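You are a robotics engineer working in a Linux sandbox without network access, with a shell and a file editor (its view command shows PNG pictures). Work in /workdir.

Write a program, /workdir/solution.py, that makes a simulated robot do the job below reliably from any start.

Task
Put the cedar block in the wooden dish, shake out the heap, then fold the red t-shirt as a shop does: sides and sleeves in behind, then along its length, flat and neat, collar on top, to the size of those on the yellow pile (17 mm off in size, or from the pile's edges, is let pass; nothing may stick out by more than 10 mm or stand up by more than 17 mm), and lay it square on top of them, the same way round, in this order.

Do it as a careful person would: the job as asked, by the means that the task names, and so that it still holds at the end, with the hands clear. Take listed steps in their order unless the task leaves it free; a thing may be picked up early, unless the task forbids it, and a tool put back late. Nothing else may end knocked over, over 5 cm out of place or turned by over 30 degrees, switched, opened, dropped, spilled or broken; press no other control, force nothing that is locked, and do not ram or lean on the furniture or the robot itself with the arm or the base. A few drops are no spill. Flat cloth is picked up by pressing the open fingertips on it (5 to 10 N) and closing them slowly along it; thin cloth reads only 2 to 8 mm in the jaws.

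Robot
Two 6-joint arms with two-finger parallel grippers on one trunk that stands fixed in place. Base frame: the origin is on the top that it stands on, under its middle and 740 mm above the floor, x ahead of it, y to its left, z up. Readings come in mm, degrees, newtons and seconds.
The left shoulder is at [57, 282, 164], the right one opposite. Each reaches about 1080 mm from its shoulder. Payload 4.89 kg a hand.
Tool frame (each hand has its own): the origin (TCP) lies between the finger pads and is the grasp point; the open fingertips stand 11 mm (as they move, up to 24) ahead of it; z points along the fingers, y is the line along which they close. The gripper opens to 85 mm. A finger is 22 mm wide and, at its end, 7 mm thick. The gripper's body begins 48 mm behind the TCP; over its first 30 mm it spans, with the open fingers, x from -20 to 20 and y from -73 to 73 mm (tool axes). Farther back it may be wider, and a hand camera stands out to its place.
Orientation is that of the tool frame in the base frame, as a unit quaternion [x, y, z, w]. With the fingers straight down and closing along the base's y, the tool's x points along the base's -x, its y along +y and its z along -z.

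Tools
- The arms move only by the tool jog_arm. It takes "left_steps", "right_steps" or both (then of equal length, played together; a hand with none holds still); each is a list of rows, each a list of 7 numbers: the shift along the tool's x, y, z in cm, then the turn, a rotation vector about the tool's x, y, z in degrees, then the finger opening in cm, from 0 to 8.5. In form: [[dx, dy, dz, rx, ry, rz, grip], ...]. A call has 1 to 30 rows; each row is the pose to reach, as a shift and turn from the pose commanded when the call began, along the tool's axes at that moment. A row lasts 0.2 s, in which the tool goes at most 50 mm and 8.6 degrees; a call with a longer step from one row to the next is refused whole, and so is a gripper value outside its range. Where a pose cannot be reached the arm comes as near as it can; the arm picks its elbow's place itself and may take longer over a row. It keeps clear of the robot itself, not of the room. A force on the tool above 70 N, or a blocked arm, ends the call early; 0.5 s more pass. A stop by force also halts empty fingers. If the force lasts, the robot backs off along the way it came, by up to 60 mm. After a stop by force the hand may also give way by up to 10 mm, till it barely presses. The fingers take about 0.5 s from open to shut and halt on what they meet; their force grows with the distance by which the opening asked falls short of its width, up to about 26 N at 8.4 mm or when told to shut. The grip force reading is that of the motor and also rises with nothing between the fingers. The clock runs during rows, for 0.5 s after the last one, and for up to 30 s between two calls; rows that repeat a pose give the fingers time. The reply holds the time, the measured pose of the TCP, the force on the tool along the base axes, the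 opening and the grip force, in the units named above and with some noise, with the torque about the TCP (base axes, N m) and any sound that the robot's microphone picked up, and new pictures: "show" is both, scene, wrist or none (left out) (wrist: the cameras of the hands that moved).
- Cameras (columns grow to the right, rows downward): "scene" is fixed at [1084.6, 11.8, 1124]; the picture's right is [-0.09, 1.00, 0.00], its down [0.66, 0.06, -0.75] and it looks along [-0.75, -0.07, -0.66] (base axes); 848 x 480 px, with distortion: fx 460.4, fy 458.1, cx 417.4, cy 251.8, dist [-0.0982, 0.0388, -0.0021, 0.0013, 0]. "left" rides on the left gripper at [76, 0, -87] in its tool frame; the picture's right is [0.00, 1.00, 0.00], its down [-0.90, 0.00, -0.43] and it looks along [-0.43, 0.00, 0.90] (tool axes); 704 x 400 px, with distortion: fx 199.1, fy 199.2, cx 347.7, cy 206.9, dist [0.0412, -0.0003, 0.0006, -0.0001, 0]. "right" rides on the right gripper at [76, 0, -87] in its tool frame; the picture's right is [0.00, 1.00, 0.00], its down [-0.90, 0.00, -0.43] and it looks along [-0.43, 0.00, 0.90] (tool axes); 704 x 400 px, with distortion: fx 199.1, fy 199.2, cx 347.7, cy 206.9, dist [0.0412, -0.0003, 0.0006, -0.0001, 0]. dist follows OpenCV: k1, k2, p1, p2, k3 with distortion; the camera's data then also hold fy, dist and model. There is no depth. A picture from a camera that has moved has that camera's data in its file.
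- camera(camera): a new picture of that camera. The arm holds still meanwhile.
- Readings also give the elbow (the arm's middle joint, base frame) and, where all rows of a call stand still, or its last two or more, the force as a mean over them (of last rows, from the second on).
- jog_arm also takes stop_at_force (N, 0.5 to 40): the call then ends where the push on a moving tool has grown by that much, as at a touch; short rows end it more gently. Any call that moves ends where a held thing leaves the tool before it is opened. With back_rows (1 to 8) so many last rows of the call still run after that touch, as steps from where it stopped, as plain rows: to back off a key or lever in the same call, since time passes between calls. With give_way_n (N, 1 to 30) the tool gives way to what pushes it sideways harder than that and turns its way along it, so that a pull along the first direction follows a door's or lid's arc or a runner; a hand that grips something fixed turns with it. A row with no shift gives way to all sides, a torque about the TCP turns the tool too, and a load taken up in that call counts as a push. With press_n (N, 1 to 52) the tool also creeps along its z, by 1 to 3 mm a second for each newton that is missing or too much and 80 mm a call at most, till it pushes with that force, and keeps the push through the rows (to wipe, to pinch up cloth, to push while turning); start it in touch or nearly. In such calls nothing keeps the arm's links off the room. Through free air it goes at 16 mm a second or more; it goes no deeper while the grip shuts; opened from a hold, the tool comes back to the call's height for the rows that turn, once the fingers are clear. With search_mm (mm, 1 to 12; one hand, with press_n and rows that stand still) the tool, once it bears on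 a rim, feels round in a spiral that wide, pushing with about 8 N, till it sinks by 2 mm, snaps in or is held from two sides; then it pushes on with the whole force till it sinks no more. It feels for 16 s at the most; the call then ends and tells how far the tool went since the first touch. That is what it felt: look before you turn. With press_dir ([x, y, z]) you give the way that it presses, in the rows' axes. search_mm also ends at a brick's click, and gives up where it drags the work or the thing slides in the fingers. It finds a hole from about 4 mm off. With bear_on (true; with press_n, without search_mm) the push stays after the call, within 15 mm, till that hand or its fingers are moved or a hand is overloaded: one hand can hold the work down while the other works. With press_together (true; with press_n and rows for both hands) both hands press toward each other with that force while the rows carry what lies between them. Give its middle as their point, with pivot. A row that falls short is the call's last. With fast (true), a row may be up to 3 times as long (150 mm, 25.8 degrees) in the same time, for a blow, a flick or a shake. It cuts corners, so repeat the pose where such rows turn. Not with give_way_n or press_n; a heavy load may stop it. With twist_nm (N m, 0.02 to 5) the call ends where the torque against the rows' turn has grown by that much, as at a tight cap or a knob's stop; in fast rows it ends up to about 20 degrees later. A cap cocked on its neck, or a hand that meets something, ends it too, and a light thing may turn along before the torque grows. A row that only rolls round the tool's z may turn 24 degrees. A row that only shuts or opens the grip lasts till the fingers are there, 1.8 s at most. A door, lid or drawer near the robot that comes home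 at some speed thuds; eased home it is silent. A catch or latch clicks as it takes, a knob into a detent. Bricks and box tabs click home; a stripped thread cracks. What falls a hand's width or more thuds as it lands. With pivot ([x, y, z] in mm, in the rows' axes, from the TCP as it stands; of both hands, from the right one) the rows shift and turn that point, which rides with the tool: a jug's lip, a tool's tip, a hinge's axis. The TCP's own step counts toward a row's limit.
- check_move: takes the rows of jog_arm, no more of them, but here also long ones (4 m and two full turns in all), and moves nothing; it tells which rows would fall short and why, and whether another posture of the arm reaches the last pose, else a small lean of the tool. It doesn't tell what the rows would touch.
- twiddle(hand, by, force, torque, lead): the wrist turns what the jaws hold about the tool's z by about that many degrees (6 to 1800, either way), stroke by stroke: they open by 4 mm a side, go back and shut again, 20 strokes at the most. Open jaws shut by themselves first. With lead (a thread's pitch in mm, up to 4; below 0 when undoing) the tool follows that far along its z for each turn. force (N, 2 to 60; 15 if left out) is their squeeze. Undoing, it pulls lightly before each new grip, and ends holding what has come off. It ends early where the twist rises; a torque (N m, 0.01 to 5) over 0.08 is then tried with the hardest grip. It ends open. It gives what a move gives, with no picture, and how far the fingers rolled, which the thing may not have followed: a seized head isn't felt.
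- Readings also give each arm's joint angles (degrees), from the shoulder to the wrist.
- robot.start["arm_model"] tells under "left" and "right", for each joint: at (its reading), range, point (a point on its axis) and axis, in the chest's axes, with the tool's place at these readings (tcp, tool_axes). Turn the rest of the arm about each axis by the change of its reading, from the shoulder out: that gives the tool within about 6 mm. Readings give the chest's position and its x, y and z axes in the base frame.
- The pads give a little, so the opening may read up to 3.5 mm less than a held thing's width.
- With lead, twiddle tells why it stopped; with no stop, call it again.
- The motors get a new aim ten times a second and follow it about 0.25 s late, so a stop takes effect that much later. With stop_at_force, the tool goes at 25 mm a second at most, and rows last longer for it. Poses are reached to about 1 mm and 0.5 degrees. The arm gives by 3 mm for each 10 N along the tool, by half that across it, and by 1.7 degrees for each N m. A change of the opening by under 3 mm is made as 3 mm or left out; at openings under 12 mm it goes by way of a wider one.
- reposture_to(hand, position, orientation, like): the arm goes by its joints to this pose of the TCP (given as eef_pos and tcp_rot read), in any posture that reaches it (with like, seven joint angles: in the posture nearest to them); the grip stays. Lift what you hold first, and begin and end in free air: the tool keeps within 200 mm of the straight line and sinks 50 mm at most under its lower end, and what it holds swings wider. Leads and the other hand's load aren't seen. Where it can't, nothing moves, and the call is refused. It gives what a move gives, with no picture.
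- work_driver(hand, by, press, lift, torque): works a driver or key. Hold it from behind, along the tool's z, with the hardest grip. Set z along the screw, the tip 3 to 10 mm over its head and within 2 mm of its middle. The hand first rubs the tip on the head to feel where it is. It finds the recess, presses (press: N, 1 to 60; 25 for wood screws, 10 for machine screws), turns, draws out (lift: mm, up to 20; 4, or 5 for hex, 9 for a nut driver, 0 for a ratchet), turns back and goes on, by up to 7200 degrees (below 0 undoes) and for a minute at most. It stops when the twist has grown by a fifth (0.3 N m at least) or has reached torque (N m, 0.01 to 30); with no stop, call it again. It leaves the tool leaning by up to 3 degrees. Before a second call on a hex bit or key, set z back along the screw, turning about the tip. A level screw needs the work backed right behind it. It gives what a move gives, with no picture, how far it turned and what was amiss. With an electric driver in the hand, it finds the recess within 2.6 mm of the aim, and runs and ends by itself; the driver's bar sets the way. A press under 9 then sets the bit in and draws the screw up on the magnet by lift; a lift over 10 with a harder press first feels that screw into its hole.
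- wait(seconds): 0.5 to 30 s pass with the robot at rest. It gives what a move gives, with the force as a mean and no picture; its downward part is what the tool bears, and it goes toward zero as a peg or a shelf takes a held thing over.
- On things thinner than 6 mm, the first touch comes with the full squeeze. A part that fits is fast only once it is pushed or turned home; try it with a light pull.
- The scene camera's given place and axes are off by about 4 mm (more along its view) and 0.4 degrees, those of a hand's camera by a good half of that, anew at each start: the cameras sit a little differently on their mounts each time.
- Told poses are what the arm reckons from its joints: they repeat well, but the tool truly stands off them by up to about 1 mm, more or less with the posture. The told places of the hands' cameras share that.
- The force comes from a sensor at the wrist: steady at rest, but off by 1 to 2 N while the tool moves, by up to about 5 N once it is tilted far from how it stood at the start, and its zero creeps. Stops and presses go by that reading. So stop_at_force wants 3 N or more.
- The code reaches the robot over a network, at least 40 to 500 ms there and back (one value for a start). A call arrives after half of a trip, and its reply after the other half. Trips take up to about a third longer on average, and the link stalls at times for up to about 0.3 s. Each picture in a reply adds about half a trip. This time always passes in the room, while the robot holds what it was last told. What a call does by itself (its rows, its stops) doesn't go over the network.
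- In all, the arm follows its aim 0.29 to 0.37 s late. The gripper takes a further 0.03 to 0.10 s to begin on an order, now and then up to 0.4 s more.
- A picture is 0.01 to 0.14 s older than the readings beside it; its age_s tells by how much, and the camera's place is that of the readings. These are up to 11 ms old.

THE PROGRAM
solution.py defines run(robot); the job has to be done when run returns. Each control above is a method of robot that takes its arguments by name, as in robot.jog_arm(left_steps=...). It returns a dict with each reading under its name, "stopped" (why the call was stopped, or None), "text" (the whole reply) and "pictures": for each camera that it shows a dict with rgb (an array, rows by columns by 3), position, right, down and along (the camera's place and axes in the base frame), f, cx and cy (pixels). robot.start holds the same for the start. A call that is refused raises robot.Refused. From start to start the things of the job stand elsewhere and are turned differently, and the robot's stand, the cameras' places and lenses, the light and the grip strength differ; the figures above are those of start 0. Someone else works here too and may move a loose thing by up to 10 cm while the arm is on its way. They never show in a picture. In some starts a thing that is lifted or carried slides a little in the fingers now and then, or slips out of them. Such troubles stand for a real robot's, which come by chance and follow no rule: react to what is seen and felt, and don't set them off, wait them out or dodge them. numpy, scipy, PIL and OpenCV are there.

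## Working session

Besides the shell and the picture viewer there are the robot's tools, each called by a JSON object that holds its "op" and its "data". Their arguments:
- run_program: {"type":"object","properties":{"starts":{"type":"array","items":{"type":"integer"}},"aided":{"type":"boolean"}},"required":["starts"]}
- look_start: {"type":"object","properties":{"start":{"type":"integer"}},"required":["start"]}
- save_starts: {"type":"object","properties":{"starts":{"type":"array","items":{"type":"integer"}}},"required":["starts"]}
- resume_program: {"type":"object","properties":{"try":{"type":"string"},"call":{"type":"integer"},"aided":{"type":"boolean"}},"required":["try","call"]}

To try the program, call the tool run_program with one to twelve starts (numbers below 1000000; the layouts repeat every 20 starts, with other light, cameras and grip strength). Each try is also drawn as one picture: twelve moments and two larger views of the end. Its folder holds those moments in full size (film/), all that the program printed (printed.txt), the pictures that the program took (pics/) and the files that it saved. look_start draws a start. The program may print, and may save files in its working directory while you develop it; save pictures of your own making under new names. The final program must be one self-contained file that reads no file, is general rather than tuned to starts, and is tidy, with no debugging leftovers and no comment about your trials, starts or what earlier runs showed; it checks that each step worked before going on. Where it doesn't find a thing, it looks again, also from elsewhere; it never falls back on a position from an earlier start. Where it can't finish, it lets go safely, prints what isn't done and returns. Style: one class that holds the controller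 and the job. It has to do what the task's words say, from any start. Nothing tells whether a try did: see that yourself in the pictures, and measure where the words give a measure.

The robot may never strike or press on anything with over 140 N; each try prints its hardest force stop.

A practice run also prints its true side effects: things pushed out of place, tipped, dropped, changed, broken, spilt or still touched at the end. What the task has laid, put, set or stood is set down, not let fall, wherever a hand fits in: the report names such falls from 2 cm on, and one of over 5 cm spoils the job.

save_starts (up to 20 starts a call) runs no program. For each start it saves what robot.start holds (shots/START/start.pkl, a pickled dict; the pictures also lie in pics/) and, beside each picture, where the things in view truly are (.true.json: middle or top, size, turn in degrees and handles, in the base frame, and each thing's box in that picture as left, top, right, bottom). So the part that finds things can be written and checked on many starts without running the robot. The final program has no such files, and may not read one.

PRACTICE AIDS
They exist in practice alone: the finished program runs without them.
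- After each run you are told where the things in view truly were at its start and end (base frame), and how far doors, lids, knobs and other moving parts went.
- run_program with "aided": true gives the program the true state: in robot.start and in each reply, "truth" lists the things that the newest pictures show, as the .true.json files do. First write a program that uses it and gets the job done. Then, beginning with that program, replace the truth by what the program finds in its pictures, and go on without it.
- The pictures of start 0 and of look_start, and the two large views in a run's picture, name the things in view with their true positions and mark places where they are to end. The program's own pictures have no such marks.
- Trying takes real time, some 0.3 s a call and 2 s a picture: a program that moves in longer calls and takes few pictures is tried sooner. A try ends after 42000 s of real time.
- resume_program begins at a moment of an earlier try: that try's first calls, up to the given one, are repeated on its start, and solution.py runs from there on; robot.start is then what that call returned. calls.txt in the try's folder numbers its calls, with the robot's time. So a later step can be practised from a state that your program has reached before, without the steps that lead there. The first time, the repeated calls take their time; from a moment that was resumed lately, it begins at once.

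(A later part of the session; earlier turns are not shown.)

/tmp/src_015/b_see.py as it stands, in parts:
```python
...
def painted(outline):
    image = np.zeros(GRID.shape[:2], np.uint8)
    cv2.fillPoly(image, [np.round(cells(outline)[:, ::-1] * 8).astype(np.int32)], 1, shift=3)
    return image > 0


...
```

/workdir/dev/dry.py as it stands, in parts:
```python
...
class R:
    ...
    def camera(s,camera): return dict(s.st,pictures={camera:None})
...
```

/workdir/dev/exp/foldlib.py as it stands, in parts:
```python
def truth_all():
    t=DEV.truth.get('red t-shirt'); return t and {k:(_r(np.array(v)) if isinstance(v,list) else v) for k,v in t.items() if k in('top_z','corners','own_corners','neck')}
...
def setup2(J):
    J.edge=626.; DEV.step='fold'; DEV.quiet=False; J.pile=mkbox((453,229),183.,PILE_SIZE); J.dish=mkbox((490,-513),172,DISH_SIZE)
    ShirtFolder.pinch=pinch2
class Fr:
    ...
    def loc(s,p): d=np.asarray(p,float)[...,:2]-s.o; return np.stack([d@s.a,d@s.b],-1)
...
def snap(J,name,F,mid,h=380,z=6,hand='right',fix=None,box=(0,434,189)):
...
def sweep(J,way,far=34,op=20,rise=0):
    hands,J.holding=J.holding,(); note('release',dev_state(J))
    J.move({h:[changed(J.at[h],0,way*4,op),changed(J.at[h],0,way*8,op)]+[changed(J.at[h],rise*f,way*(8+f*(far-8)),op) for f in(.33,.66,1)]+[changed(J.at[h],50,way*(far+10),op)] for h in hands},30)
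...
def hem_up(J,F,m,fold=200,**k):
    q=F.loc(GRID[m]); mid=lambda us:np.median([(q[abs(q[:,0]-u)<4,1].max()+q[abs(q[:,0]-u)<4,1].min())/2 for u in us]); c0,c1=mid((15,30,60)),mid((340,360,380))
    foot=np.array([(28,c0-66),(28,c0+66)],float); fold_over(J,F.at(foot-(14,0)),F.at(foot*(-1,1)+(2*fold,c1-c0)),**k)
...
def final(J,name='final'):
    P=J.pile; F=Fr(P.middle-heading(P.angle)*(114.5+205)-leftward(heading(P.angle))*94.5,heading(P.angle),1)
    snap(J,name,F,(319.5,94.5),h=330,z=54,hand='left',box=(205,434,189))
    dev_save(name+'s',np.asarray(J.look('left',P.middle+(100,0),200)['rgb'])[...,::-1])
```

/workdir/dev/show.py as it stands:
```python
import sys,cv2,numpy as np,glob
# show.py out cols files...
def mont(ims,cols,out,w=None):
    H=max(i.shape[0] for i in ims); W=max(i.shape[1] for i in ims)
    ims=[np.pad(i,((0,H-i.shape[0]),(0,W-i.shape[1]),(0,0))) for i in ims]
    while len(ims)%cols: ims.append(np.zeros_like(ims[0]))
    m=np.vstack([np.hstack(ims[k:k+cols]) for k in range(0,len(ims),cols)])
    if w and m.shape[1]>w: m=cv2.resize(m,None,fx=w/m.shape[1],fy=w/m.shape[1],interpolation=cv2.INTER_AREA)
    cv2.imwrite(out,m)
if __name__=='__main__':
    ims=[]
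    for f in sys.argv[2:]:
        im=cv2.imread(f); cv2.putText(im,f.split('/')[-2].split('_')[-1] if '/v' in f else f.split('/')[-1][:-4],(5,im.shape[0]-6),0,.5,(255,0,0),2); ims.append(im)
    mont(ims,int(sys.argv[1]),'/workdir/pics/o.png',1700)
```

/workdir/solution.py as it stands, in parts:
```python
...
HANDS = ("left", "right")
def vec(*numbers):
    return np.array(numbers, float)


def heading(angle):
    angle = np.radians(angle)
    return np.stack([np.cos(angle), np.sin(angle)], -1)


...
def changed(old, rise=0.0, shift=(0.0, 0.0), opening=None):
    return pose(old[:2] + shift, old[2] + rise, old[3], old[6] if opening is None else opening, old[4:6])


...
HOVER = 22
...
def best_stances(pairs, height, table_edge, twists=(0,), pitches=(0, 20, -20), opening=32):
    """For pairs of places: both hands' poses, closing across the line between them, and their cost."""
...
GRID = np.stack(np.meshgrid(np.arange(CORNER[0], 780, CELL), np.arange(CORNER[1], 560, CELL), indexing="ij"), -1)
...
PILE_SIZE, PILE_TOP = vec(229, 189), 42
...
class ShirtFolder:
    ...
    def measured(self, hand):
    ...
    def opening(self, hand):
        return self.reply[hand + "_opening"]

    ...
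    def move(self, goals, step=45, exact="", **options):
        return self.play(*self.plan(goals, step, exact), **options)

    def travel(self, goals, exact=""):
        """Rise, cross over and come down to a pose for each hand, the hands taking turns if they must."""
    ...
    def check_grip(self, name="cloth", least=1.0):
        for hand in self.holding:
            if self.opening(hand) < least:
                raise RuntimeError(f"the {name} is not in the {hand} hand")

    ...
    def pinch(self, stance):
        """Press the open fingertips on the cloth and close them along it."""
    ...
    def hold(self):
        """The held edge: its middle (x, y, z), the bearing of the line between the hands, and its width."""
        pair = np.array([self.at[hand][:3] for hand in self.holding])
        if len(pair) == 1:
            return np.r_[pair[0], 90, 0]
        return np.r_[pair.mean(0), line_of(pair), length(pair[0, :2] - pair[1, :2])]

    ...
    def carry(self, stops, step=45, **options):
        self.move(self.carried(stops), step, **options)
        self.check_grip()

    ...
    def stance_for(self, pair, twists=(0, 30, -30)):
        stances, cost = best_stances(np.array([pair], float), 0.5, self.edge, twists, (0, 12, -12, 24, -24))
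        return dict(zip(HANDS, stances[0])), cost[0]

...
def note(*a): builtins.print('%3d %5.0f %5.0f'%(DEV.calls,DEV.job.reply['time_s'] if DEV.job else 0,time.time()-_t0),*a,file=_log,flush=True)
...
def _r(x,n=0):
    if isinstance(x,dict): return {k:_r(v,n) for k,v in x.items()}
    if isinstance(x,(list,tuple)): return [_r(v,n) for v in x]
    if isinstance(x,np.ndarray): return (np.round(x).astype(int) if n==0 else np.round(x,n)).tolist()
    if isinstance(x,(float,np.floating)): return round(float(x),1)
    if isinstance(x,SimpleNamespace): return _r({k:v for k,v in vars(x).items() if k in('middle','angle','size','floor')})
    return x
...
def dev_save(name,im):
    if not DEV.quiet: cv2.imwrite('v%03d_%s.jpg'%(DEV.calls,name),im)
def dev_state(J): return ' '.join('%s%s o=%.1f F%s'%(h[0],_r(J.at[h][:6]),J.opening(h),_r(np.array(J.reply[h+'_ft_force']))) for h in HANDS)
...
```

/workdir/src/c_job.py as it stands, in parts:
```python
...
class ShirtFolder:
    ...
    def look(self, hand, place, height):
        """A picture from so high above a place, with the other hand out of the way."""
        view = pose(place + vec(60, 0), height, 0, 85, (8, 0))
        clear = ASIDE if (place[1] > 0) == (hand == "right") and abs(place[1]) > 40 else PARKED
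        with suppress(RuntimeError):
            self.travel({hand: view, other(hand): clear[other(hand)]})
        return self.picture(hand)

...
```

```bash
cd /workdir && cat dev/exp/foldlib.py dev/exp/d3.py dev/wrap.py dev/draw.py dev/build.py; python3 dev/show.py 3 runs/020_start2/v*.jpg
```

```text
def truth_all():
    t=DEV.truth.get('red t-shirt'); return t and {k:(_r(np.array(v)) if isinstance(v,list) else v) for k,v in t.items() if k in('top_z','corners','own_corners','neck')}
def mkbox(c,a,size):
    b=SimpleNamespace(middle=vec(*c[:2]),angle=a,size=size); b.mask=(abs(in_box(b,GRID))<size/2).all(-1); return b
def setup2(J):
    J.edge=626.; DEV.step='fold'; DEV.quiet=False; J.pile=mkbox((453,229),183.,PILE_SIZE); J.dish=mkbox((490,-513),172,DISH_SIZE)
    ShirtFolder.pinch=pinch2
class Fr:
    "origin at the hem end of a straight edge, a = toward the collar, b = into the cloth"
    def __init__(s,o,a,sg): s.o,s.a,s.sg=o,a,sg; s.b=leftward(a)*sg
    def loc(s,p): d=np.asarray(p,float)[...,:2]-s.o; return np.stack([d@s.a,d@s.b],-1)
    def at(s,q): q=np.asarray(q,float); return s.o+q[...,:1]*s.a+q[...,1:]*s.b
def refine(F,m,lo=20,hi=370):
    pts=border(m)
    for tol in(45,15,6):
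        q=F.loc(pts); s=(q[:,0]>lo)&(q[:,0]<hi)&(abs(q[:,1])<tol); k,c=np.polyfit(q[s,0],q[s,1],1); F=Fr(F.o+F.b*c,unit(F.a+F.b*k),F.sg)
    q=F.loc(pts); s=(q[:,1]>25)&(q[:,1]<160)&(q[:,0]<80); return Fr(F.o+F.a*np.median(q[s,0]),F.a,F.sg)
def snap(J,name,F,mid,h=380,z=6,hand='right',fix=None,box=(0,434,189)):
    place=F.at(mid); p=J.look(hand,np.clip(place,(230,-330),(520,330)),h); colour,seen=plan_view(p,z); m=patches(ndimage.binary_closing(is_red(colour)&seen&(GRID[...,0]<J.edge+25),iterations=2),9000)[0]
    if fix: F=refine(F,m,*fix)
    q=F.loc(GRID[m]); prof=[]
    for u in(15,60,120,180,220,260,300,340,375,395):
        s=abs(q[:,0]-u)<4
        if s.any(): prof.append('%d:%d/%d'%(u,q[s,1].min(),q[s,1].max()))
    note(name,'F',_r(F.o),_r(bearing(F.a)),F.sg,'u %d..%d'%(q[:,0].min(),q[:,0].max()),' '.join(prof),truth_all())
    R=F.at([(box[0],0),(box[1],0),(box[1],box[2]),(box[0],box[2])]); w=260 if box[0]==0 else 180
    dev_save(name,dev_draw(p,[R[:1],R],(),name,height=z,box=(place[0]-w,place[0]+w,place[1]-w,place[1]+w),s=w/210)); return m,F
def pinch2(J,stance,drift=(0,0),z=0):
    J.travel({**{hand: ASIDE[hand] for hand in HANDS}, **{h: changed(p, HOVER+z) for h, p in stance.items()}}, "end")
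    o=max(p[6] for p in stance.values()); steps=[(12,o),(6,o),(2,o),(0,o),(0,o),(0,(o+13)/2),(0,13),(0,0),(0,0)]
    J.move({h:[changed(g,rise,np.array(drift)*(o-max(op,4))/2,op) for rise,op in steps] for h,g in stance.items()},exact='all'); J.holding=tuple(stance); note('pinched',dev_state(J)); J.check_grip()
def sweep(J,way,far=34,op=20,rise=0):
    hands,J.holding=J.holding,(); note('release',dev_state(J))
    J.move({h:[changed(J.at[h],0,way*4,op),changed(J.at[h],0,way*8,op)]+[changed(J.at[h],rise*f,way*(8+f*(far-8)),op) for f in(.33,.66,1)]+[changed(J.at[h],50,way*(far+10),op)] for h in hands},30)
def fold_over(J,places,targets,land=(8,8),arc=.75,tilt=0,opening=32,far=34):
    "places: the middle of the bite; targets: where the foot of the bite goes"
    places,targets=np.array(places),np.array(targets); way=unit((targets-places).sum(0)); best=None
    for o in([0,1],[1,0]):
        tw=wrap(2*(bearing(way)+90-line_of(places[o])))/2
        st,c=best_stances(places[o][None],.5,J.edge,(tw,),(0,12,-12,24,-24),opening); c=c+best_stances(targets[o][None],8,J.edge,(tw,),(0,22,-22,44,-44),opening)[1]
        if best is None or c[0]<best[0]: best=c[0],st[0],o
    c,st,o=best; note('fold stance',_r(c),_r(st))
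    J.pinch(dict(zip(HANDS,st)),way); goals={}
    for h,k in zip(HANDS,o):
        a=J.at[h]; r=length(targets[k]-a[:2])/2
        goals[h]=[pose(a[:2]+(targets[k]-a[:2])*(1-np.cos(t))/2,max(arc*r,28)*np.sin(t)+land[k]*(t/np.pi)**.5,a[3],0,a[4:6]*(1-t/np.pi)+way*tilt*t/np.pi) for t in np.linspace(0,np.pi,15)[1:]]
        goals[h]+=[goals[h][-1]]
    J.move(goals,30); J.check_grip(); sweep(J,way,far)
def second_side(J,F,m,W=(174,185),bite=28,**k):
    depth=depth_in(m); pts=border(m); q=F.loc(pts); s=q[:,0]>220
    cuff=pts[s][(q[s]@vec(.1,1)).argmax()]; side=np.median(q[(q[:,0]>15)&(q[:,0]<60)&(q[:,1]>150),1]); c=F.loc(cuff)
    foot=np.array([(16,side-bite),(c[0],c[1]-bite-4)]); note('side',_r(foot))
    fold_over(J,F.at(foot+(0,14)),F.at(foot*FLIP+2*np.outer(W,(0,1))),**k)
def hem_up(J,F,m,fold=200,**k):
    q=F.loc(GRID[m]); mid=lambda us:np.median([(q[abs(q[:,0]-u)<4,1].max()+q[abs(q[:,0]-u)<4,1].min())/2 for u in us]); c0,c1=mid((15,30,60)),mid((340,360,380))
    foot=np.array([(28,c0-66),(28,c0+66)],float); fold_over(J,F.at(foot-(14,0)),F.at(foot*(-1,1)+(2*fold,c1-c0)),**k)
def transfer(J,F,m,land=13,far=34,half=70,drag=25,bite=28):
    q=F.loc(GRID[m]); lo,hi=q[:,0].min(),q[:,0].max(); c=np.median([(q[abs(q[:,0]-u)<4,1].max()+q[abs(q[:,0]-u)<4,1].min())/2 for u in(250,300,350,380)])
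    e=np.mean([q[abs(q[:,1]-c-v)<10,0].max() for v in(half,-half)]); e=min(e,hi-10); note('packet',lo,hi,c,e)
    pair=F.at([(e-bite+14,c+half*F.sg),(e-bite+14,c-half*F.sg)]); st,cost=J.stance_for(pair,(0,)); note('stance',_r(st),cost)
    J.pinch(st,-F.a); s=J.hold(); L=e-bite-lo; out=np.r_[-F.a,0,0,0]; Z=vec(0,0,1,0,0)
    P=J.pile; d=heading(P.angle); line=P.angle-90; end=e-bite-(lo+hi)/2
    stop=lambda k,z:np.r_[P.middle+d*k,PILE_TOP+z,line,s[4]]; k0=end-L-drag
    J.carry([s+out*10+Z*50,s+out*60+Z*140,s+out*120+Z*(L+PILE_TOP+50),stop(k0,L+50)]+[stop(k0,L+50)]*3,30)
    note('over pile',dev_state(J)); p=J.picture('left'); dev_save('hang',np.asarray(J.robot.camera(camera='scene')['pictures']['scene']['rgb'])[60:420,300:720,::-1])
    J.carry([stop(k0,L+15)]+[stop(k0+(L+drag)*f,land+(L+15-land)*g) for f,g in((.15,.94),(.35,.8),(.55,.62),(.75,.39),(.9,.17),(1,0),(1,0))],18)
    sweep(J,d,far)
def final(J,name='final'):
    P=J.pile; F=Fr(P.middle-heading(P.angle)*(114.5+205)-leftward(heading(P.angle))*94.5,heading(P.angle),1)
    snap(J,name,F,(319.5,94.5),h=330,z=54,hand='left',box=(205,434,189))
    dev_save(name+'s',np.asarray(J.look('left',P.middle+(100,0),200)['rgb'])[...,::-1])
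def experiment(J):
    setup2(J); sh=J.find_cloth(J.picture('right')); vf=84
    pair=placed(sh.fit,[(384,-91),(16,-79)]); st,c=J.stance_for(pair,(0,)); note('stance',_r(st),c)
    J.pinch(st); w0=J.hold()[4]; J.hang(380,w0+6)
    cloth=np.array([(0,-203),(233,-203),(233,53),(326,115),(221,187),(85,231),(0,202)],float)
    both=lambda p:[p,p[::-1]]
    J.lay(cloth,[[[(15,193),(155,193)]],both([(15,-189),(155,-189)]),both([(219,-189),(307,109)]),both([(139,-189),(51,109)])])
    L,R=J.ends; a=unit(L-R); F=Fr(R-a*16,a,-1)
    m,F=snap(J,'side1',F,(210,150),fix=(20,370),h=420)
    second_side(J,F,m,land=(8,11)); m,F=snap(J,'side2',F,(210,95),fix=(20,370))
    hem_up(J,F,m,land=(13,13)); m,F=snap(J,'half',F,(320,95),h=300,z=12,box=(205,434,189))
    transfer(J,F,m); final(J)
import time, builtins, traceback, functools
_log=open('log.txt','w'); _t0=time.time(); DEV=SimpleNamespace(pic=None,n=0,truth={},calls=0,job=None,depth=0,quiet=False)
def note(*a): builtins.print('%3d %5.0f %5.0f'%(DEV.calls,DEV.job.reply['time_s'] if DEV.job else 0,time.time()-_t0),*a,file=_log,flush=True)
print=note
def _r(x,n=0):
    if isinstance(x,dict): return {k:_r(v,n) for k,v in x.items()}
    if isinstance(x,(list,tuple)): return [_r(v,n) for v in x]
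    if isinstance(x,np.ndarray): return (np.round(x).astype(int) if n==0 else np.round(x,n)).tolist()
    if isinstance(x,(float,np.floating)): return round(float(x),1)
    if isinstance(x,SimpleNamespace): return _r({k:v for k,v in vars(x).items() if k in('middle','angle','size','floor')})
    return x
class Spy:
    def __init__(s,r): s.r=r; s.start=r.start; s.Refused=r.Refused
    def __getattr__(s,n):
        def f(**k):
            r=getattr(s.r,n)(**k); DEV.calls+=1
            for l in r['text'].split('\n'):
                if not l.startswith(('time_s','left_','right_','chest','left joints','right joints','picture','stops so','taken','hardest')) and l.strip() and 'as much as was asked' not in l: note('  TEXT',l[:250])
            if r.get('truth'): DEV.truth.update({t['name']+('2' if t['name'].startswith('folded') and t['centre'][2]<20 else ''):t for t in(r['truth']['things'] if isinstance(r['truth'],dict) else r['truth'])})
            if n=='camera': DEV.pic=r['pictures'][k['camera']]
            return r
        return f
def dev_truth():
    t=DEV.truth.get('red t-shirt')
    return t and {k:_r(np.array(t[k])) if k!='lies_open' else t[k] for k in('lies_open','top_z','own_corners','neck') if k in t}
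def dev_save(name,im):
    if not DEV.quiet: cv2.imwrite('v%03d_%s.jpg'%(DEV.calls,name),im)
def dev_state(J): return ' '.join('%s%s o=%.1f F%s'%(h[0],_r(J.at[h][:6]),J.opening(h),_r(np.array(J.reply[h+'_ft_force']))) for h in HANDS)
def hook(name,before=None,after=None):
    f=getattr(ShirtFolder,name)
    @functools.wraps(f)
    def g(J,*a,**k):
        if before: before(J,*a,**k)
        r=f(J,*a,**k)
        if after: after(J,r,*a,**k)
        return r
    setattr(ShirtFolder,name,g)
def _cloth(J,r,p):
    DEV.cloth=r
    if r is not None: DEV.cpic=p; note('cloth',dev_shirt(r),'whole' if r.whole else 'CUT',dev_truth())
def _draw(J,pts=(),name='look'):
    c=DEV.cloth
    if not DEV.quiet: dev_save(name,dev_draw(DEV.cpic,[border(c.mask),dev_out(c.fit)],pts,'%d %s %s\n%s'%(DEV.calls,name,DEV.truth.get('red t-shirt',{}).get('lies_open',''),dev_shirt(c)),box=(J.edge-640,J.edge+30,-520,280),s=2.4))
hook('find_cloth',after=_cloth)
for _n in('find_pile','find_dish','find_block'): hook(_n,after=lambda J,r,p,n=_n:note(n,_r(r)))
for _n in('draw_out','open_up','relay','move_block','recover'): hook(_n,before=lambda J,*a,n=_n,**k:(setattr(DEV,'step',n+''.join(str(x)[0] for x in a[1:])),note('==',DEV.step)))
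hook('pinch',before=lambda J,st,*a,**k:_draw(J,[st[h][:2] for h in HANDS if h in st],DEV.step),after=lambda J,r,*a,**k:note('pinched',dev_state(J)))
hook('hang',after=lambda J,r,*a,**k:note('hung',_r(J.hold()),dev_state(J)))
hook('plan_lay',after=lambda J,r,*a,**k:note('lay at',_r(r[0])))
hook('release',before=lambda J,*a,**k:note('release',dev_state(J)))
hook('survey',after=lambda J,r:note('edge',J.edge))
hook('play',before=lambda J,p,room,**k:room<0 and note('  room',_r(room),{h:[_r(q[0]),_r(q[-1])] for h,q in p.items()}))
def run(robot):
    J=DEV.job=ShirtFolder(Spy(robot))
    try: experiment(J); builtins.print('ok',round(J.reply['time_s']),round(time.time()-_t0))
    except Exception as e:
        note(traceback.format_exc()); builtins.print('FAIL',repr(e)[:150],round(J.reply['time_s']),round(time.time()-_t0))
def dev_plan(picture,height=3,box=(-100,720,-560,420),s=2.):
    G=np.stack(np.meshgrid(np.arange(box[0],box[1],s),np.arange(box[2],box[3],s),indexing='ij'),-1)
    rays=np.dstack([G,np.full(G.shape[:2],float(height))])-picture['position']; d=np.maximum(rays@picture['along'],1e-3)
    x,y=rays@picture['right']/d,rays@picture['down']/d; k1,k2,p1,p2,k3=picture['dist']; r2=np.minimum(x*x+y*y,6); g=1+k1*r2+k2*r2**2
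    c=picture['cx']+picture['f']*(x*g+2*p1*x*y+p2*(r2+2*x*x)); r=picture['cy']+picture['fy']*(y*g+p1*(r2+2*y*y)+2*p2*x*y)
    im=np.ascontiguousarray(cv2.remap(np.asarray(picture['rgb']),c.astype(np.float32),r.astype(np.float32),cv2.INTER_CUBIC)[...,::-1])
    px=lambda p:np.round((np.asarray(p,float)[...,:2]-[box[0],box[2]])[...,::-1]/s).astype(np.int32)
    return im,px
def dev_draw(picture,lines=(),pts=(),text='',**k):
    im,px=dev_plan(picture,**k)
    for l,c in zip(lines,[(255,255,255),(255,0,0),(0,160,0),(0,255,255),(255,0,255)]*3): cv2.polylines(im,[px(l)],True,c,1)
    for p,c in zip(pts,[(0,255,0),(255,255,0)]+[(0,0,0)]*30): cv2.circle(im,tuple(int(v) for v in px(p)),4,c,2)
    for i,t in enumerate(text.split('\n')):
        cv2.putText(im,t,(4,14+15*i),0,.45,(255,255,255),3); cv2.putText(im,t,(4,14+15*i),0,.45,(0,0,0),1)
    return im
def dev_shirt(sh): return 'top%.2f hem%.2f ov%.2f w%.0f %s'%(sh.top,sh.hem,sh.overlap,sh.warp,'UP' if sh.face_up else 'dn')
def dev_out(fit,P=None):
    P=SHIRT if P is None else P
    return placed(fit,along(np.vstack([P,P[0]]),8))
import sys,glob
parts=[open(f).read() for f in sorted(glob.glob('/workdir/src/[a-y]_*.py'))]
if sys.argv[1]=='final': parts.append(open('/workdir/src/z_run.py').read())
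else: parts+=['\n'+open('/workdir/dev/'+f).read() for f in('draw.py','wrap.py','exp/foldlib.py','exp/'+sys.argv[1]+'.py')]
open('/workdir/solution.py','w').write(''.join(parts))
```

View /workdir/pics/o.png

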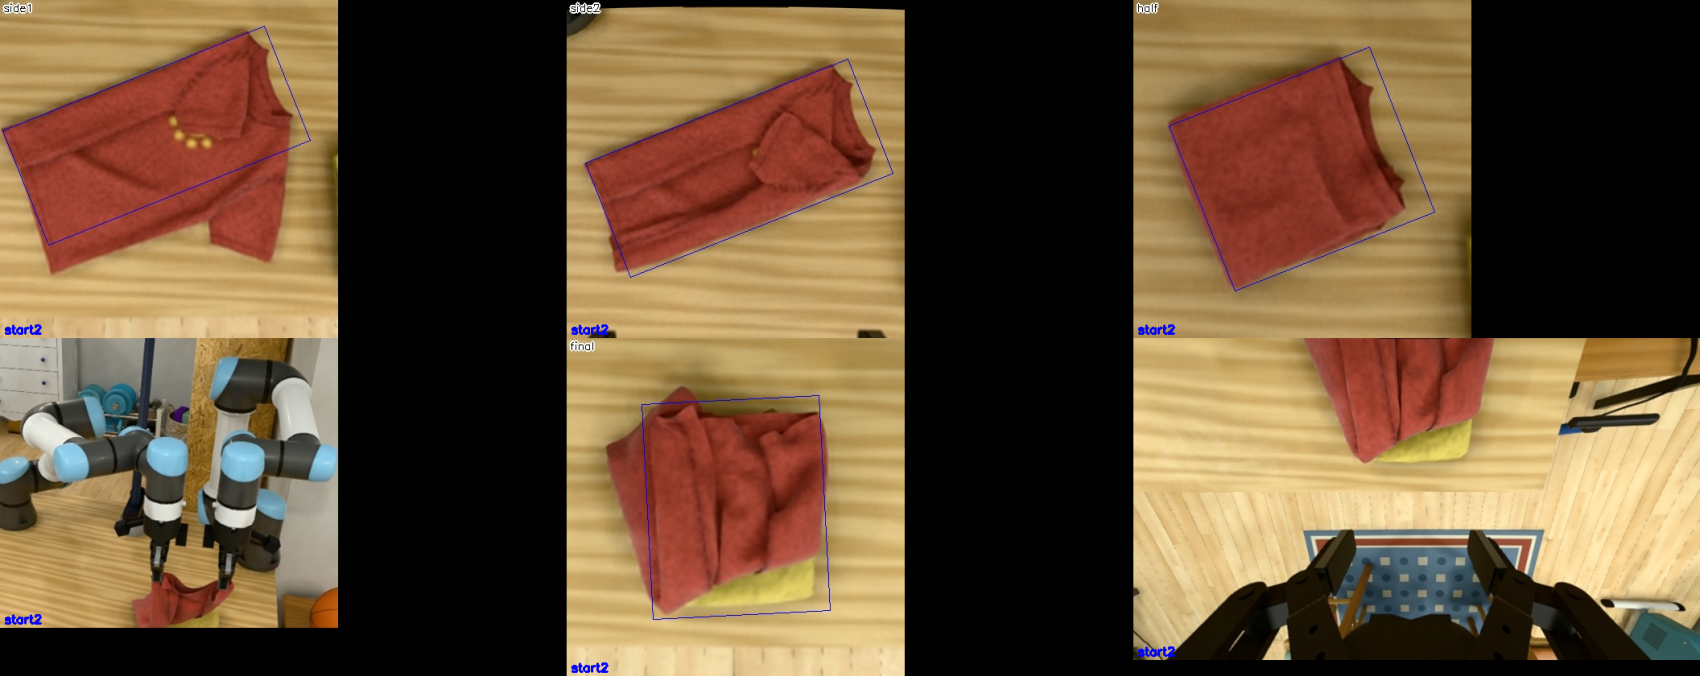

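```bash
cd /workdir && sed -n '62,110p' runs/020_start2/calls.txt | cut -c1-200; ls runs/020_start2/film runs/020_start2/pics; cat dev/show.py; cat dev/dry.py
```

```text
62 206.6 s jog_arm
63 208.3 s jog_arm
64 213.5 s jog_arm
65 213.8 s camera
66 214.3 s camera
67 218.7 s jog_arm
68 222.0 s jog_arm
69 234.6 s jog_arm
70 240.0 s jog_arm
71 243.3 s jog_arm
72 247.1 s jog_arm
73 251.4 s jog_arm
74 253.1 s jog_arm
75 257.7 s jog_arm
76 258.0 s camera
77 262.7 s jog_arm
78 265.4 s jog_arm
79 269.3 s jog_arm
80 271.6 s jog_arm
81 276.1 s jog_arm
82 276.4 s camera
83 280.3 s jog_arm
84 283.6 s jog_arm
85 286.3 s jog_arm
86 293.1 s jog_arm
87 295.4 s jog_arm
88 299.2 s jog_arm
89 302.7 s jog_arm
90 303.0 s camera
91 306.8 s jog_arm
92 310.1 s jog_arm
93 313.4 s jog_arm
94 316.3 s jog_arm
95 320.9 s jog_arm
96 325.4 s jog_arm
97 325.7 s camera
98 326.2 s camera
99 331.5 s jog_arm
100 333.8 s jog_arm
101 337.7 s jog_arm
102 338.0 s camera
103 339.9 s jog_arm
104 340.2 s camera
runs/020_start2/film:
00_213s.png
01_235s.png
02_235s.png
03_247s.png
04_263s.png
05_280s.png
06_280s.png
07_295s.png
08_313s.png
09_326s.png
10_326s.png
11_341s.png

runs/020_start2/pics:
092_right.json
092_right.png
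093_right.json
093_right.png
105_right.json
105_right.png
112_right.json
112_right.png
122_right.json
122_right.png
130_left.json
130_left.png
131_scene.json
131_scene.png
135_left.json
135_left.png
137_left.json
137_left.png
import sys,cv2,numpy as np,glob
# show.py out cols files...
def mont(ims,cols,out,w=None):
    H=max(i.shape[0] for i in ims); W=max(i.shape[1] for i in ims)
    ims=[np.pad(i,((0,H-i.shape[0]),(0,W-i.shape[1]),(0,0))) for i in ims]
    while len(ims)%cols: ims.append(np.zeros_like(ims[0]))
    m=np.vstack([np.hstack(ims[k:k+cols]) for k in range(0,len(ims),cols)])
    if w and m.shape[1]>w: m=cv2.resize(m,None,fx=w/m.shape[1],fy=w/m.shape[1],interpolation=cv2.INTER_AREA)
    cv2.imwrite(out,m)
if __name__=='__main__':
    ims=[]
    for f in sys.argv[2:]:
        im=cv2.imread(f); cv2.putText(im,f.split('/')[-2].split('_')[-1] if '/v' in f else f.split('/')[-1][:-4],(5,im.shape[0]-6),0,.5,(255,0,0),2); ims.append(im)
    mont(ims,int(sys.argv[1]),'/workdir/pics/o.png',1700)
# kinematic dry run of solution.py with made-up cloth: dry.py layout seed
import sys,os,pickle,numpy as np,importlib.util,time
from scipy.spatial.transform import Rotation as Rot
sys.path.insert(0,'/workdir/dev'); from lay import layouts
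EDGE={6:470,10:470,14:524,15:520,19:570}; L=layouts()
class R:
    class Refused(Exception): pass
    def __init__(s,k,m):
        s.st={a:b for a,b in pickle.load(open(f'/workdir/shots/{k}/start.pkl','rb')).items() if a not in('pictures',)}; s.st['text']=''; s.start=dict(s.st); s.m=m
    def camera(s,camera): return dict(s.st,pictures={camera:None})
    def wait(s,seconds): return dict(s.st)
    def jog_arm(s,left_steps=None,right_steps=None,fast=False,stop_at_force=None,**k):
        s.st['stopped']=None
        for h,rows in (('left',left_steps),('right',right_steps)):
            if not rows: continue
            assert len(rows)<=30
            a=np.array([[0]*7]+rows); m=3 if fast else 1
            assert np.linalg.norm(np.diff(a[:,:3],axis=0),axis=1).max()<=5*m and a[:,6].min()>=0 and a[:,6].max()<=8.5
            Q=Rot.from_rotvec(a[:,3:6],degrees=True); assert np.degrees((Q[:-1].inv()*Q[1:]).magnitude()).max()<=8.6*m
            i=-1
            if stop_at_force and left_steps and right_steps: i=min(len(rows),1); s.st['stopped']='touch'
            R0=Rot.from_quat(s.st[h+'_tcp_rot']); s.st[h+'_eef_pos']=list(s.st[h+'_eef_pos']+R0.apply(a[i,:3]*10)); s.st[h+'_tcp_rot']=list((R0*Q[i]).as_quat())
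            s.st[h+'_opening']=a[i,6]*10 or (3 if s.m.DEV.step!='move_block' else 35)
            y=s.m.DEV.job.at[h][3]; s.st[h+'_joint angles']=[0]*6+[y if h=='left' else -y]
        s.st['time_s']+=.2*len(left_steps or right_steps)+.5
        return dict(s.st)
def dry(k,seed):
    os.makedirs(f'/tmp/dry{k}',exist_ok=True); os.chdir(f'/tmp/dry{k}'); sp=importlib.util.spec_from_file_location('sol','/workdir/solution.py'); m=importlib.util.module_from_spec(sp); sp.loader.exec_module(m)
    m.DEV.quiet=True; m.DEV.step=''; T=L[k]; rng=np.random.default_rng(seed); C=m.ShirtFolder; vec=m.vec; NS=m.SimpleNamespace
    def box(c,a,size):
        b=NS(middle=vec(*c[:2]),angle=a,size=size); b.mask=(abs(m.in_box(b,m.GRID))<size/2).all(-1); return b
    p,d,b=T['folded child t-shirt_top'],T['wooden dish'],T['cedar block']; W=NS(block=box(b['centre'],b['yaw'],m.BLOCK_SIZE),up=False); W.block.floor=42
    m.front_edge=lambda a,b:EDGE.get(k,624)
    C.find_pile=lambda J,_:box(p['centre'],p['yaw']+90,m.PILE_SIZE); C.find_dish=lambda J,_:box(d.get('top',d.get('centre')),d['yaw']+90,m.DISH_SIZE); C.find_block=lambda J,_:W.block
    m.hook('move_block',after=lambda J,r:setattr(W.block,'floor',m.DISH_FLOOR))
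    c=vec(*T['red t-shirt']['centre'][:2]); W.poly=c+np.array([(55,-74),(40,-20),(100,0),(10,110),(-100,10),(-20,-60)]); W.motif=None
    def cloth(J,_):
        mask=m.painted(W.poly); col=np.zeros(m.GRID.shape[:2]+(3,))
        if W.motif is not None: col[m.length(m.GRID-W.motif)<25,1]=1
        s=m.read_shirt(col,mask); s.middle=m.GRID[mask].mean(0); s.whole=True; m.DEV.cloth=s; m.note('cloth',m.dev_shirt(s)); return s
    C.find_cloth=cloth
    def pinched(J,r,st,*a,**kw):
        if m.DEV.step.startswith('relay'):
            s=m.DEV.cloth; v=(st['left'][:2]-st['right'][:2])@m.leftward(m.heading(np.degrees(s.fit[2]))); W.good=(v<0)==bool(s.face_up)
    m.hook('pinch',after=pinched)
    def laid(J,r,cloth,later,width,side=1,*a,**kw):
        r=r[0]; l=m.heading(r[2]); f=lambda q:r[:2]-side*m.leftward(l)*np.array(q)[...,:1]+l*np.array(q)[...,1:]; W.poly=f(cloth); W.motif=None
        if m.DEV.step=='open_up':
            fit=m.rigid(f(vec(180,0)),r[2]+rng.choice([0,180,45,135])+rng.normal(0,15)); W.poly=m.placed(fit,np.vstack([m.SHIRT[:4],[(330,0)],m.SHIRT[-4:]])); W.motif=m.placed(fit,m.MOTIF) if rng.random()<.5 else None
        if m.DEV.step=='relayT' and W.good==(side>0): W.motif=f(vec(94,0))
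        if m.DEV.step=='relayF' and W.good!=(side>0): W.motif=f(vec(276,0))
    m.hook('plan_lay',after=laid); m.W=W
    if hasattr(m,'dry_hooks'): m.dry_hooks(W)
    print(k,end=' '); m.run(R(k,m)); t=open('log.txt').read().split('\n')
    print('   ',[l.split('== ')[1] for l in t if '== ' in l],[l.split('lay at ')[1] for l in t if 'lay at' in l][-2:],[l.split()[4] for l in t if ' room ' in l and 'setback' not in l])
if __name__=='__main__':
    for k in eval(sys.argv[1]): dry(k,int(sys.argv[2])*100+k)
```

View /workdir/runs/020_start2/film.png

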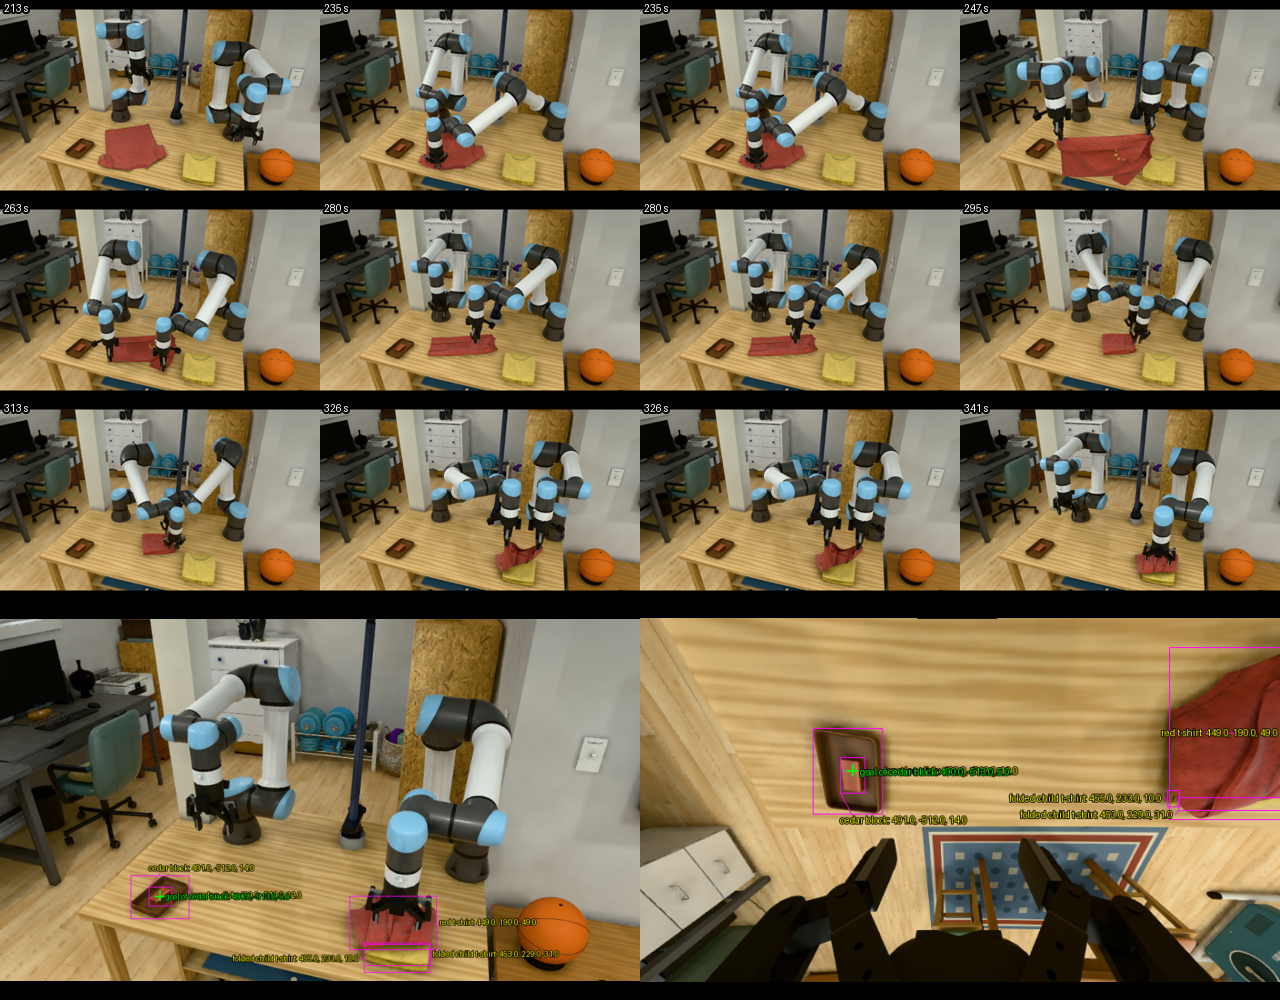

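```bash
cd /workdir && cat >> dev/exp/foldlib.py <<'E'
def ft(J): return ' '.join('%s o=%.1f z%.1f F%s T%s'%(h[0],J.opening(h),J.measured(h)[2],_r(np.array(J.reply[h+'_ft_force'])),_r(np.array(J.reply[h+'_torque'])*1000)) for h in HANDS)
def scoop(J,st,way,h=7,o=36,probe=False,z0=-.5):
    "st: stance with the middle of the bite; way: from the outer finger to the inner one"
    def at(g,gap,rise,op=None):
        t=np.arcsin(h/(gap+7)); p=changed(g,rise+z0-.5+(gap/2+7)*np.sin(t),way*(o-gap)/2,gap if op is None else op); p[4:6]-=way*np.degrees(t); return p
    J.travel({k:at(g,o,HOVER+8) for k,g in st.items()},'end')
    rows=[[(o,18),(o,12),(o,8),(o,8)],[(o,5),(o,5)],[(o,2),(o,2)],[(o,0),(o,0)],[(o-7,0),(o-14,0),(o-14,0)],[(13,0),(13,0)],[(10,1,0),(10,1,0)]]
    for r in rows if probe else [sum(rows,[])]:
        J.move({k:[at(g,*q) for q in r] for k,g in st.items()},exact='all'); note(r[-1],ft(J))
    J.holding=tuple(st); J.check_grip()
def scene(J,name): dev_save(name,cv2.resize(np.asarray(J.robot.camera(camera='scene')['pictures']['scene']['rgb'])[200:420,340:620,::-1],None,fx=1.9,fy=1.9,interpolation=cv2.INTER_CUBIC)); note(name,truth_all())
def measure(F,m,half=70):
    q=F.loc(GRID[m]); lo,hi=q[:,0].min(),q[:,0].max(); c=np.median([(q[abs(q[:,0]-u)<4,1].max()+q[abs(q[:,0]-u)<4,1].min())/2 for u in(250,300,350,380)])
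    e=[q[abs(q[:,1]-c-v*F.sg)<11,0].max() for v in(half,-half)]; note('packet',_r([lo,hi,c,e])); return lo,hi,c,np.array(e)
def onto_pile(J,out,d,end,L,land=13,far=34,drag=25):
    "out: from the hands along the lying packet; d: direction of laying; end: where the hands end, from the pile's middle along d; L: hanging length"
    s=J.hold(); out=np.r_[out,0,0,0]; Z=vec(0,0,1,0,0); P=J.pile; line=P.angle-90
    for h in HANDS: J.at[h]=J.at[h].copy()
    stop=lambda k,z:np.r_[P.middle+d*k,PILE_TOP+z,line,s[4]]; k0=end-L-drag
    J.carry([s+out*10+Z*50,s+out*60+Z*140,s+out*140+Z*(L+PILE_TOP+30),stop(k0,L+45)]+[stop(k0,L+45)]*3,30)
    note('over pile',dev_state(J)); scene(J,'hang')
    J.carry([stop(k0,L+15)]+[stop(k0+(L+drag)*f,land+(L+15-land)*g) for f,g in((.15,.94),(.35,.8),(.55,.62),(.75,.39),(.9,.17),(1,0),(1,0))],18)
    scene(J,'laid'); sweep(J,d,far)
def transfer_z(J,F,m,half=70,bite=30,o=38,**k):
    lo,hi,c,e=measure(F,m,half); e=min(e.mean(),hi-8); pair=F.at([(e-bite+o/2,c+half*F.sg),(e-bite+o/2,c-half*F.sg)])
    st,cost=best_stances(pair[None],.5,J.edge,(0,),(0,12,-12),o); st=dict(zip(HANDS,st[0])); note('stance',_r(st),cost)
    scoop(J,st,-F.a,o=o,**k); s=J.hold(); J.carry([s+np.r_[-F.a*12,60,0,0]],25); scene(J,'lift'); note(ft(J))
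    onto_pile(J,-F.a,heading(J.pile.angle),e-bite-(lo+hi)/2,e-bite-lo)
def transfer_y(J,F,m,half=66,bite=24,o=32):
    lo,hi,c,e=measure(F,m,half); pair=F.at([(lo+bite-o/2,c+half*F.sg),(lo+bite-o/2,c-half*F.sg)])
    st,cost=J.stance_for(pair,(0,)); note('stance',_r(st),cost)
    J.pinch(st,F.a); onto_pile(J,F.a,-heading(J.pile.angle),(hi-lo)/2-bite,hi-lo-bite)
E
cat > dev/exp/t1.py <<'E'
def experiment(J):
    setup2(J); F=Fr(vec(338,-369),heading(111.6),-1); m,F=snap(J,'side2',F,(210,95),fix=(20,370))
    hem_up(J,F,m,fold=190,land=(13,13)); m,F=snap(J,'half',F,(320,95),h=300,z=12,box=(190,424,189))
    transfer_z(J,F,m,probe=True); final(J)
E
python3 dev/build.py t1 && python3 -c "import ast;ast.parse(open('solution.py').read())" && python3 -m pyflakes solution.py | head; python3 dev/dry.py "[2]" 0 2>&1 | tail -3; tail -5 /tmp/dry2/log.txt
```

```text
2 FAIL TypeError("'NoneType' object is not subscriptable") 2 0
    [] [] []
  File "/workdir/solution.py", line 257, in plan_view
    rays = np.dstack([GRID, np.full(GRID.shape[:2], float(height))]) - picture["position"]
                                                                       ~~~~~~~^^^^^^^^^^^^
TypeError: 'NoneType' object is not subscriptable
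python3.13: No module named pyflakes
```

```bash
cd /workdir && cat >> dev/exp/foldlib.py <<'E'
def dry_hooks(W):
    global snap,scene,final
    def snap(J,name,F,mid,**k):
        J.look('right',F.at(mid),380); u0=190 if name=='half' else 0
        return painted(F.at([(u0,0),(420,0),(420,185),(u0,185)])),F
    scene=lambda J,n:None; final=lambda J:None
E
python3 dev/build.py t1 && python3 dev/dry.py "[2]" 0 2>&1 | tail -3; cut -c13-250 /tmp/dry2/log.txt | tail -25
```

```text
2 ok 56 1
    [] [] []
  0 fold stance 6.9 [[481, -297, 0, -158, 0, 0, 32], [358, -346, 0, 22, 0, 0, 32]]
  0 pinched l[476, -284, 0, -158, 0, 0] o=3.0 F[0, 0, 0] r[353, -333, 0, 22, 0, 0] o=3.0 F[0, 0, 0]
  0 release l[356, 17, 13, -158, 0, 0] o=3.0 F[0, 0, 0] r[234, -32, 13, 22, 0, -8] o=3.0 F[0, 0, 0]
  0 packet [189.4, 421.1, 93.0, [421.1, 420.8]]
  0 stance {'left': [211, 13, 2, 22, -11, -4, 38], 'right': [341, 65, 2, 202, 11, 4, 38]} [7.2]
  0 (38, 8) l o=38.0 z13.4 F[0, 0, 0] T[0, 0, 0] r o=38.0 z13.4 F[0, 0, 0] T[0, 0, 0]
  0 (38, 5) l o=38.0 z10.4 F[0, 0, 0] T[0, 0, 0] r o=38.0 z10.4 F[0, 0, 0] T[0, 0, 0]
  0 (38, 2) l o=38.0 z7.4 F[0, 0, 0] T[0, 0, 0] r o=38.0 z7.4 F[0, 0, 0] T[0, 0, 0]
  0 (38, 0) l o=38.0 z5.4 F[0, 0, 0] T[0, 0, 0] r o=38.0 z5.4 F[0, 0, 0] T[0, 0, 0]
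  0 (24, 0) l o=24.0 z5.7 F[0, 0, 0] T[0, 0, 0] r o=24.0 z5.7 F[0, 0, 0] T[0, 0, 0]
  0 (13, 0) l o=13.0 z6.1 F[0, 0, 0] T[0, 0, 0] r o=13.0 z6.1 F[0, 0, 0] T[0, 0, 0]
  0 (10, 1, 0) l o=3.0 z7.3 F[0, 0, 0] T[0, 0, 0] r o=3.0 z7.3 F[0, 0, 0] T[0, 0, 0]
  0 l o=3.0 z67.3 F[0, 0, 0] T[0, 0, 0] r o=3.0 z67.3 F[0, 0, 0] T[0, 0, 0]
  0 over pile l[590, 306, 281, -87, 0, 0] o=3.0 F[0, 0, 0] r[597, 166, 281, 93, 0, 0] o=3.0 F[0, 0, 0]
  1 release l[372, 295, 55, -87, 8, 0] o=3.0 F[0, 0, 0] r[379, 155, 55, 93, 0, 0] o=3.0 F[0, 0, 0]
```

{"op": "resume_program", "data": {"try": "020_start2", "call": 82, "aided": true}}

```text
start 2: the program ran to its end; ended at 327 s after 20 calls; force stops 0; side effects: child tee is still touched; picture: runs/021_start2/film.png
truly, at the start (base frame, mm): cedar block middle [471.0, 230.0, 51.0], turned 107.0 degrees; wooden dish top [490.0, -513.0, 5.0], turned 82.0 degrees; red t-shirt middle [179.0, 98.0, 31.0], its own corners (two of the hem, then the upper outer ends) [[247.0, 100.0, 2.0], [188.0, 96.0, 2.0], [145.0, 196.0, 1.0], [234.0, 23.0, 1.0]], the middle of its top edge [79.0, 107.0, 2.0], 20% lying open; folded child t-shirt middle [453.0, 229.0, 31.0], turned 93.0 degrees; folded child t-shirt middle [455.0, 232.0, 10.0], turned 91.0 degrees
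truly, at the end (base frame, mm): cedar block middle [491.0, -512.0, 14.0], turned 172.0 degrees; wooden dish top [490.0, -513.0, 5.0], turned 82.0 degrees; red t-shirt middle [311.0, -30.0, 12.0], its own corners (two of the hem, then the upper outer ends) [[249.0, 27.0, 17.0], [305.0, 77.0, 16.0], [260.0, -30.0, 10.0], [325.0, 25.0, 8.0]], the middle of its top edge [255.0, 63.0, 2.0], 27% lying open; folded child t-shirt middle [453.0, 229.0, 31.0], turned 93.0 degrees; folded child t-shirt middle [455.0, 232.0, 10.0], turned 91.0 degrees; thumb nut middle [330.0, 115.0, -403.0], turned 90.0 degrees; control knob middle [358.0, 0.0, -400.0], turned 90.0 degrees; thumb nut middle [330.0, 171.0, -403.0], turned 90.0 degrees; project board middle [230.0, -60.0, -407.0], turned 90.0 degrees
FAIL RuntimeError('the cloth is not in the left hand') 327 682
```

```bash
cd /workdir && cat > dev/l.sh <<'E'
#!/bin/sh
cut -c5-420 runs/$1*/log.txt | sed "s/, /,/g; s/'corners.*'top_z/'top_z/"; python3 dev/show.py ${2:-3} runs/$1*/v*.jpg
E
chmod +x dev/l.sh; dev/l.sh 021
```

```text
  278   353 side2 F [339,-369] 111.6 -1 u -16..423 15:0/177 60:-1/181 120:-1/182 180:0/183 220:0/184 260:1/182 300:0/182 340:-2/182 375:-2/182 395:-2/174 {'top_z': 36.0,'own_corners': [[395,-336,8],[462,-323,19],[259,-53,16],[334,-4,12]],'neck': [265,51,2]}
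  278   353 fold stance 6.1 [[478,-299,0,-159,0,0,32],[355,-348,0,21,0,0,32]]
  290   385 pinched l[473,-286,0,-159,0,0] o=4.8 F[1,-3,7] r[350,-335,0,21,0,0] o=4.0 F[1,-3,8]
  296   461 release l[354,15,13,-159,0,0] o=4.8 F[0,0,7] r[231,-33,13,21,0,-8] o=3.2 F[1,1,1]
  305   528 half F [339,-369] 111.6 -1 u 209..453 220:22/102 260:14/209 300:8/201 340:3/193 375:0/189 395:-3/185 {'top_z': 51.0,'own_corners': [[249,31,9],[304,78,17],[259,-28,10],[325,26,7]],'neck': [249,72,2]}
  305   528 packet [210.0,453.3,101.3,[440.6,438.5]]
  305   528 stance {'left': [210,41,2,22,-11,-4,38],'right': [340,92,2,202,11,4,38]} [7.2]
  318   561 (38,8) l o=38.0 z13.3 F[1,0,-1] T[-40,70,0] r o=37.6 z13.9 F[1,0,2] T[50,90,-50]
  319   574 (38,5) l o=38.4 z10.1 F[1,0,0] T[-20,130,-10] r o=37.6 z9.9 F[0,0,2] T[100,10,-30]
  321   591 (38,2) l o=38.4 z8.3 F[0,0,0] T[20,40,20] r o=37.6 z7.5 F[1,0,1] T[30,70,-50]
  322   611 (38,0) l o=38.4 z6.9 F[0,0,5] T[140,100,20] r o=37.6 z6.9 F[-1,-1,4] T[70,80,-30]
  324   636 (24,0) l o=21.7 z6.6 F[-2,2,14] T[180,290,-20] r o=23.9 z6.5 F[-1,3,6] T[180,80,-20]
  325   654 (13,0) l o=12.0 z5.8 F[0,3,9] T[20,190,-50] r o=11.6 z7.0 F[-2,4,9] T[120,60,-20]
  327   682 (10,1,0) l o=0.4 z5.6 F[0,1,2] T[-120,80,-50] r o=4.4 z6.2 F[-2,2,6] T[20,50,-60]
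  327   682 Traceback (most recent call last):
le "solution.py",line 998,in run
try: experiment(J); builtins.print('ok',round(J.reply['time_s']),round(time.time()-_t0))
     ~~~~~~~~~~^^^
le "solution.py",line 1115,in experiment
transfer_z(J,F,m,probe=True); final(J)
~~~~~~~~~~^^^^^^^^^^^^^^^^^^
le "solution.py",line 1099,in transfer_z
scoop(J,st,-F.a,o=o,**k); s=J.hold(); J.carry([s+np.r_[-F.a*12,60,0,0]],25); scene(J,'lift'); note(ft(J))
~~~~~^^^^^^^^^^^^^^^^^^^
le "solution.py",line 1082,in scoop
J.holding=tuple(st); J.check_grip()
                     ~~~~~~~~~~~~^^
le "solution.py",line 701,in check_grip
raise RuntimeError(f"the {name} is not in the {hand} hand")
imeError: the cloth is not in the left hand
```

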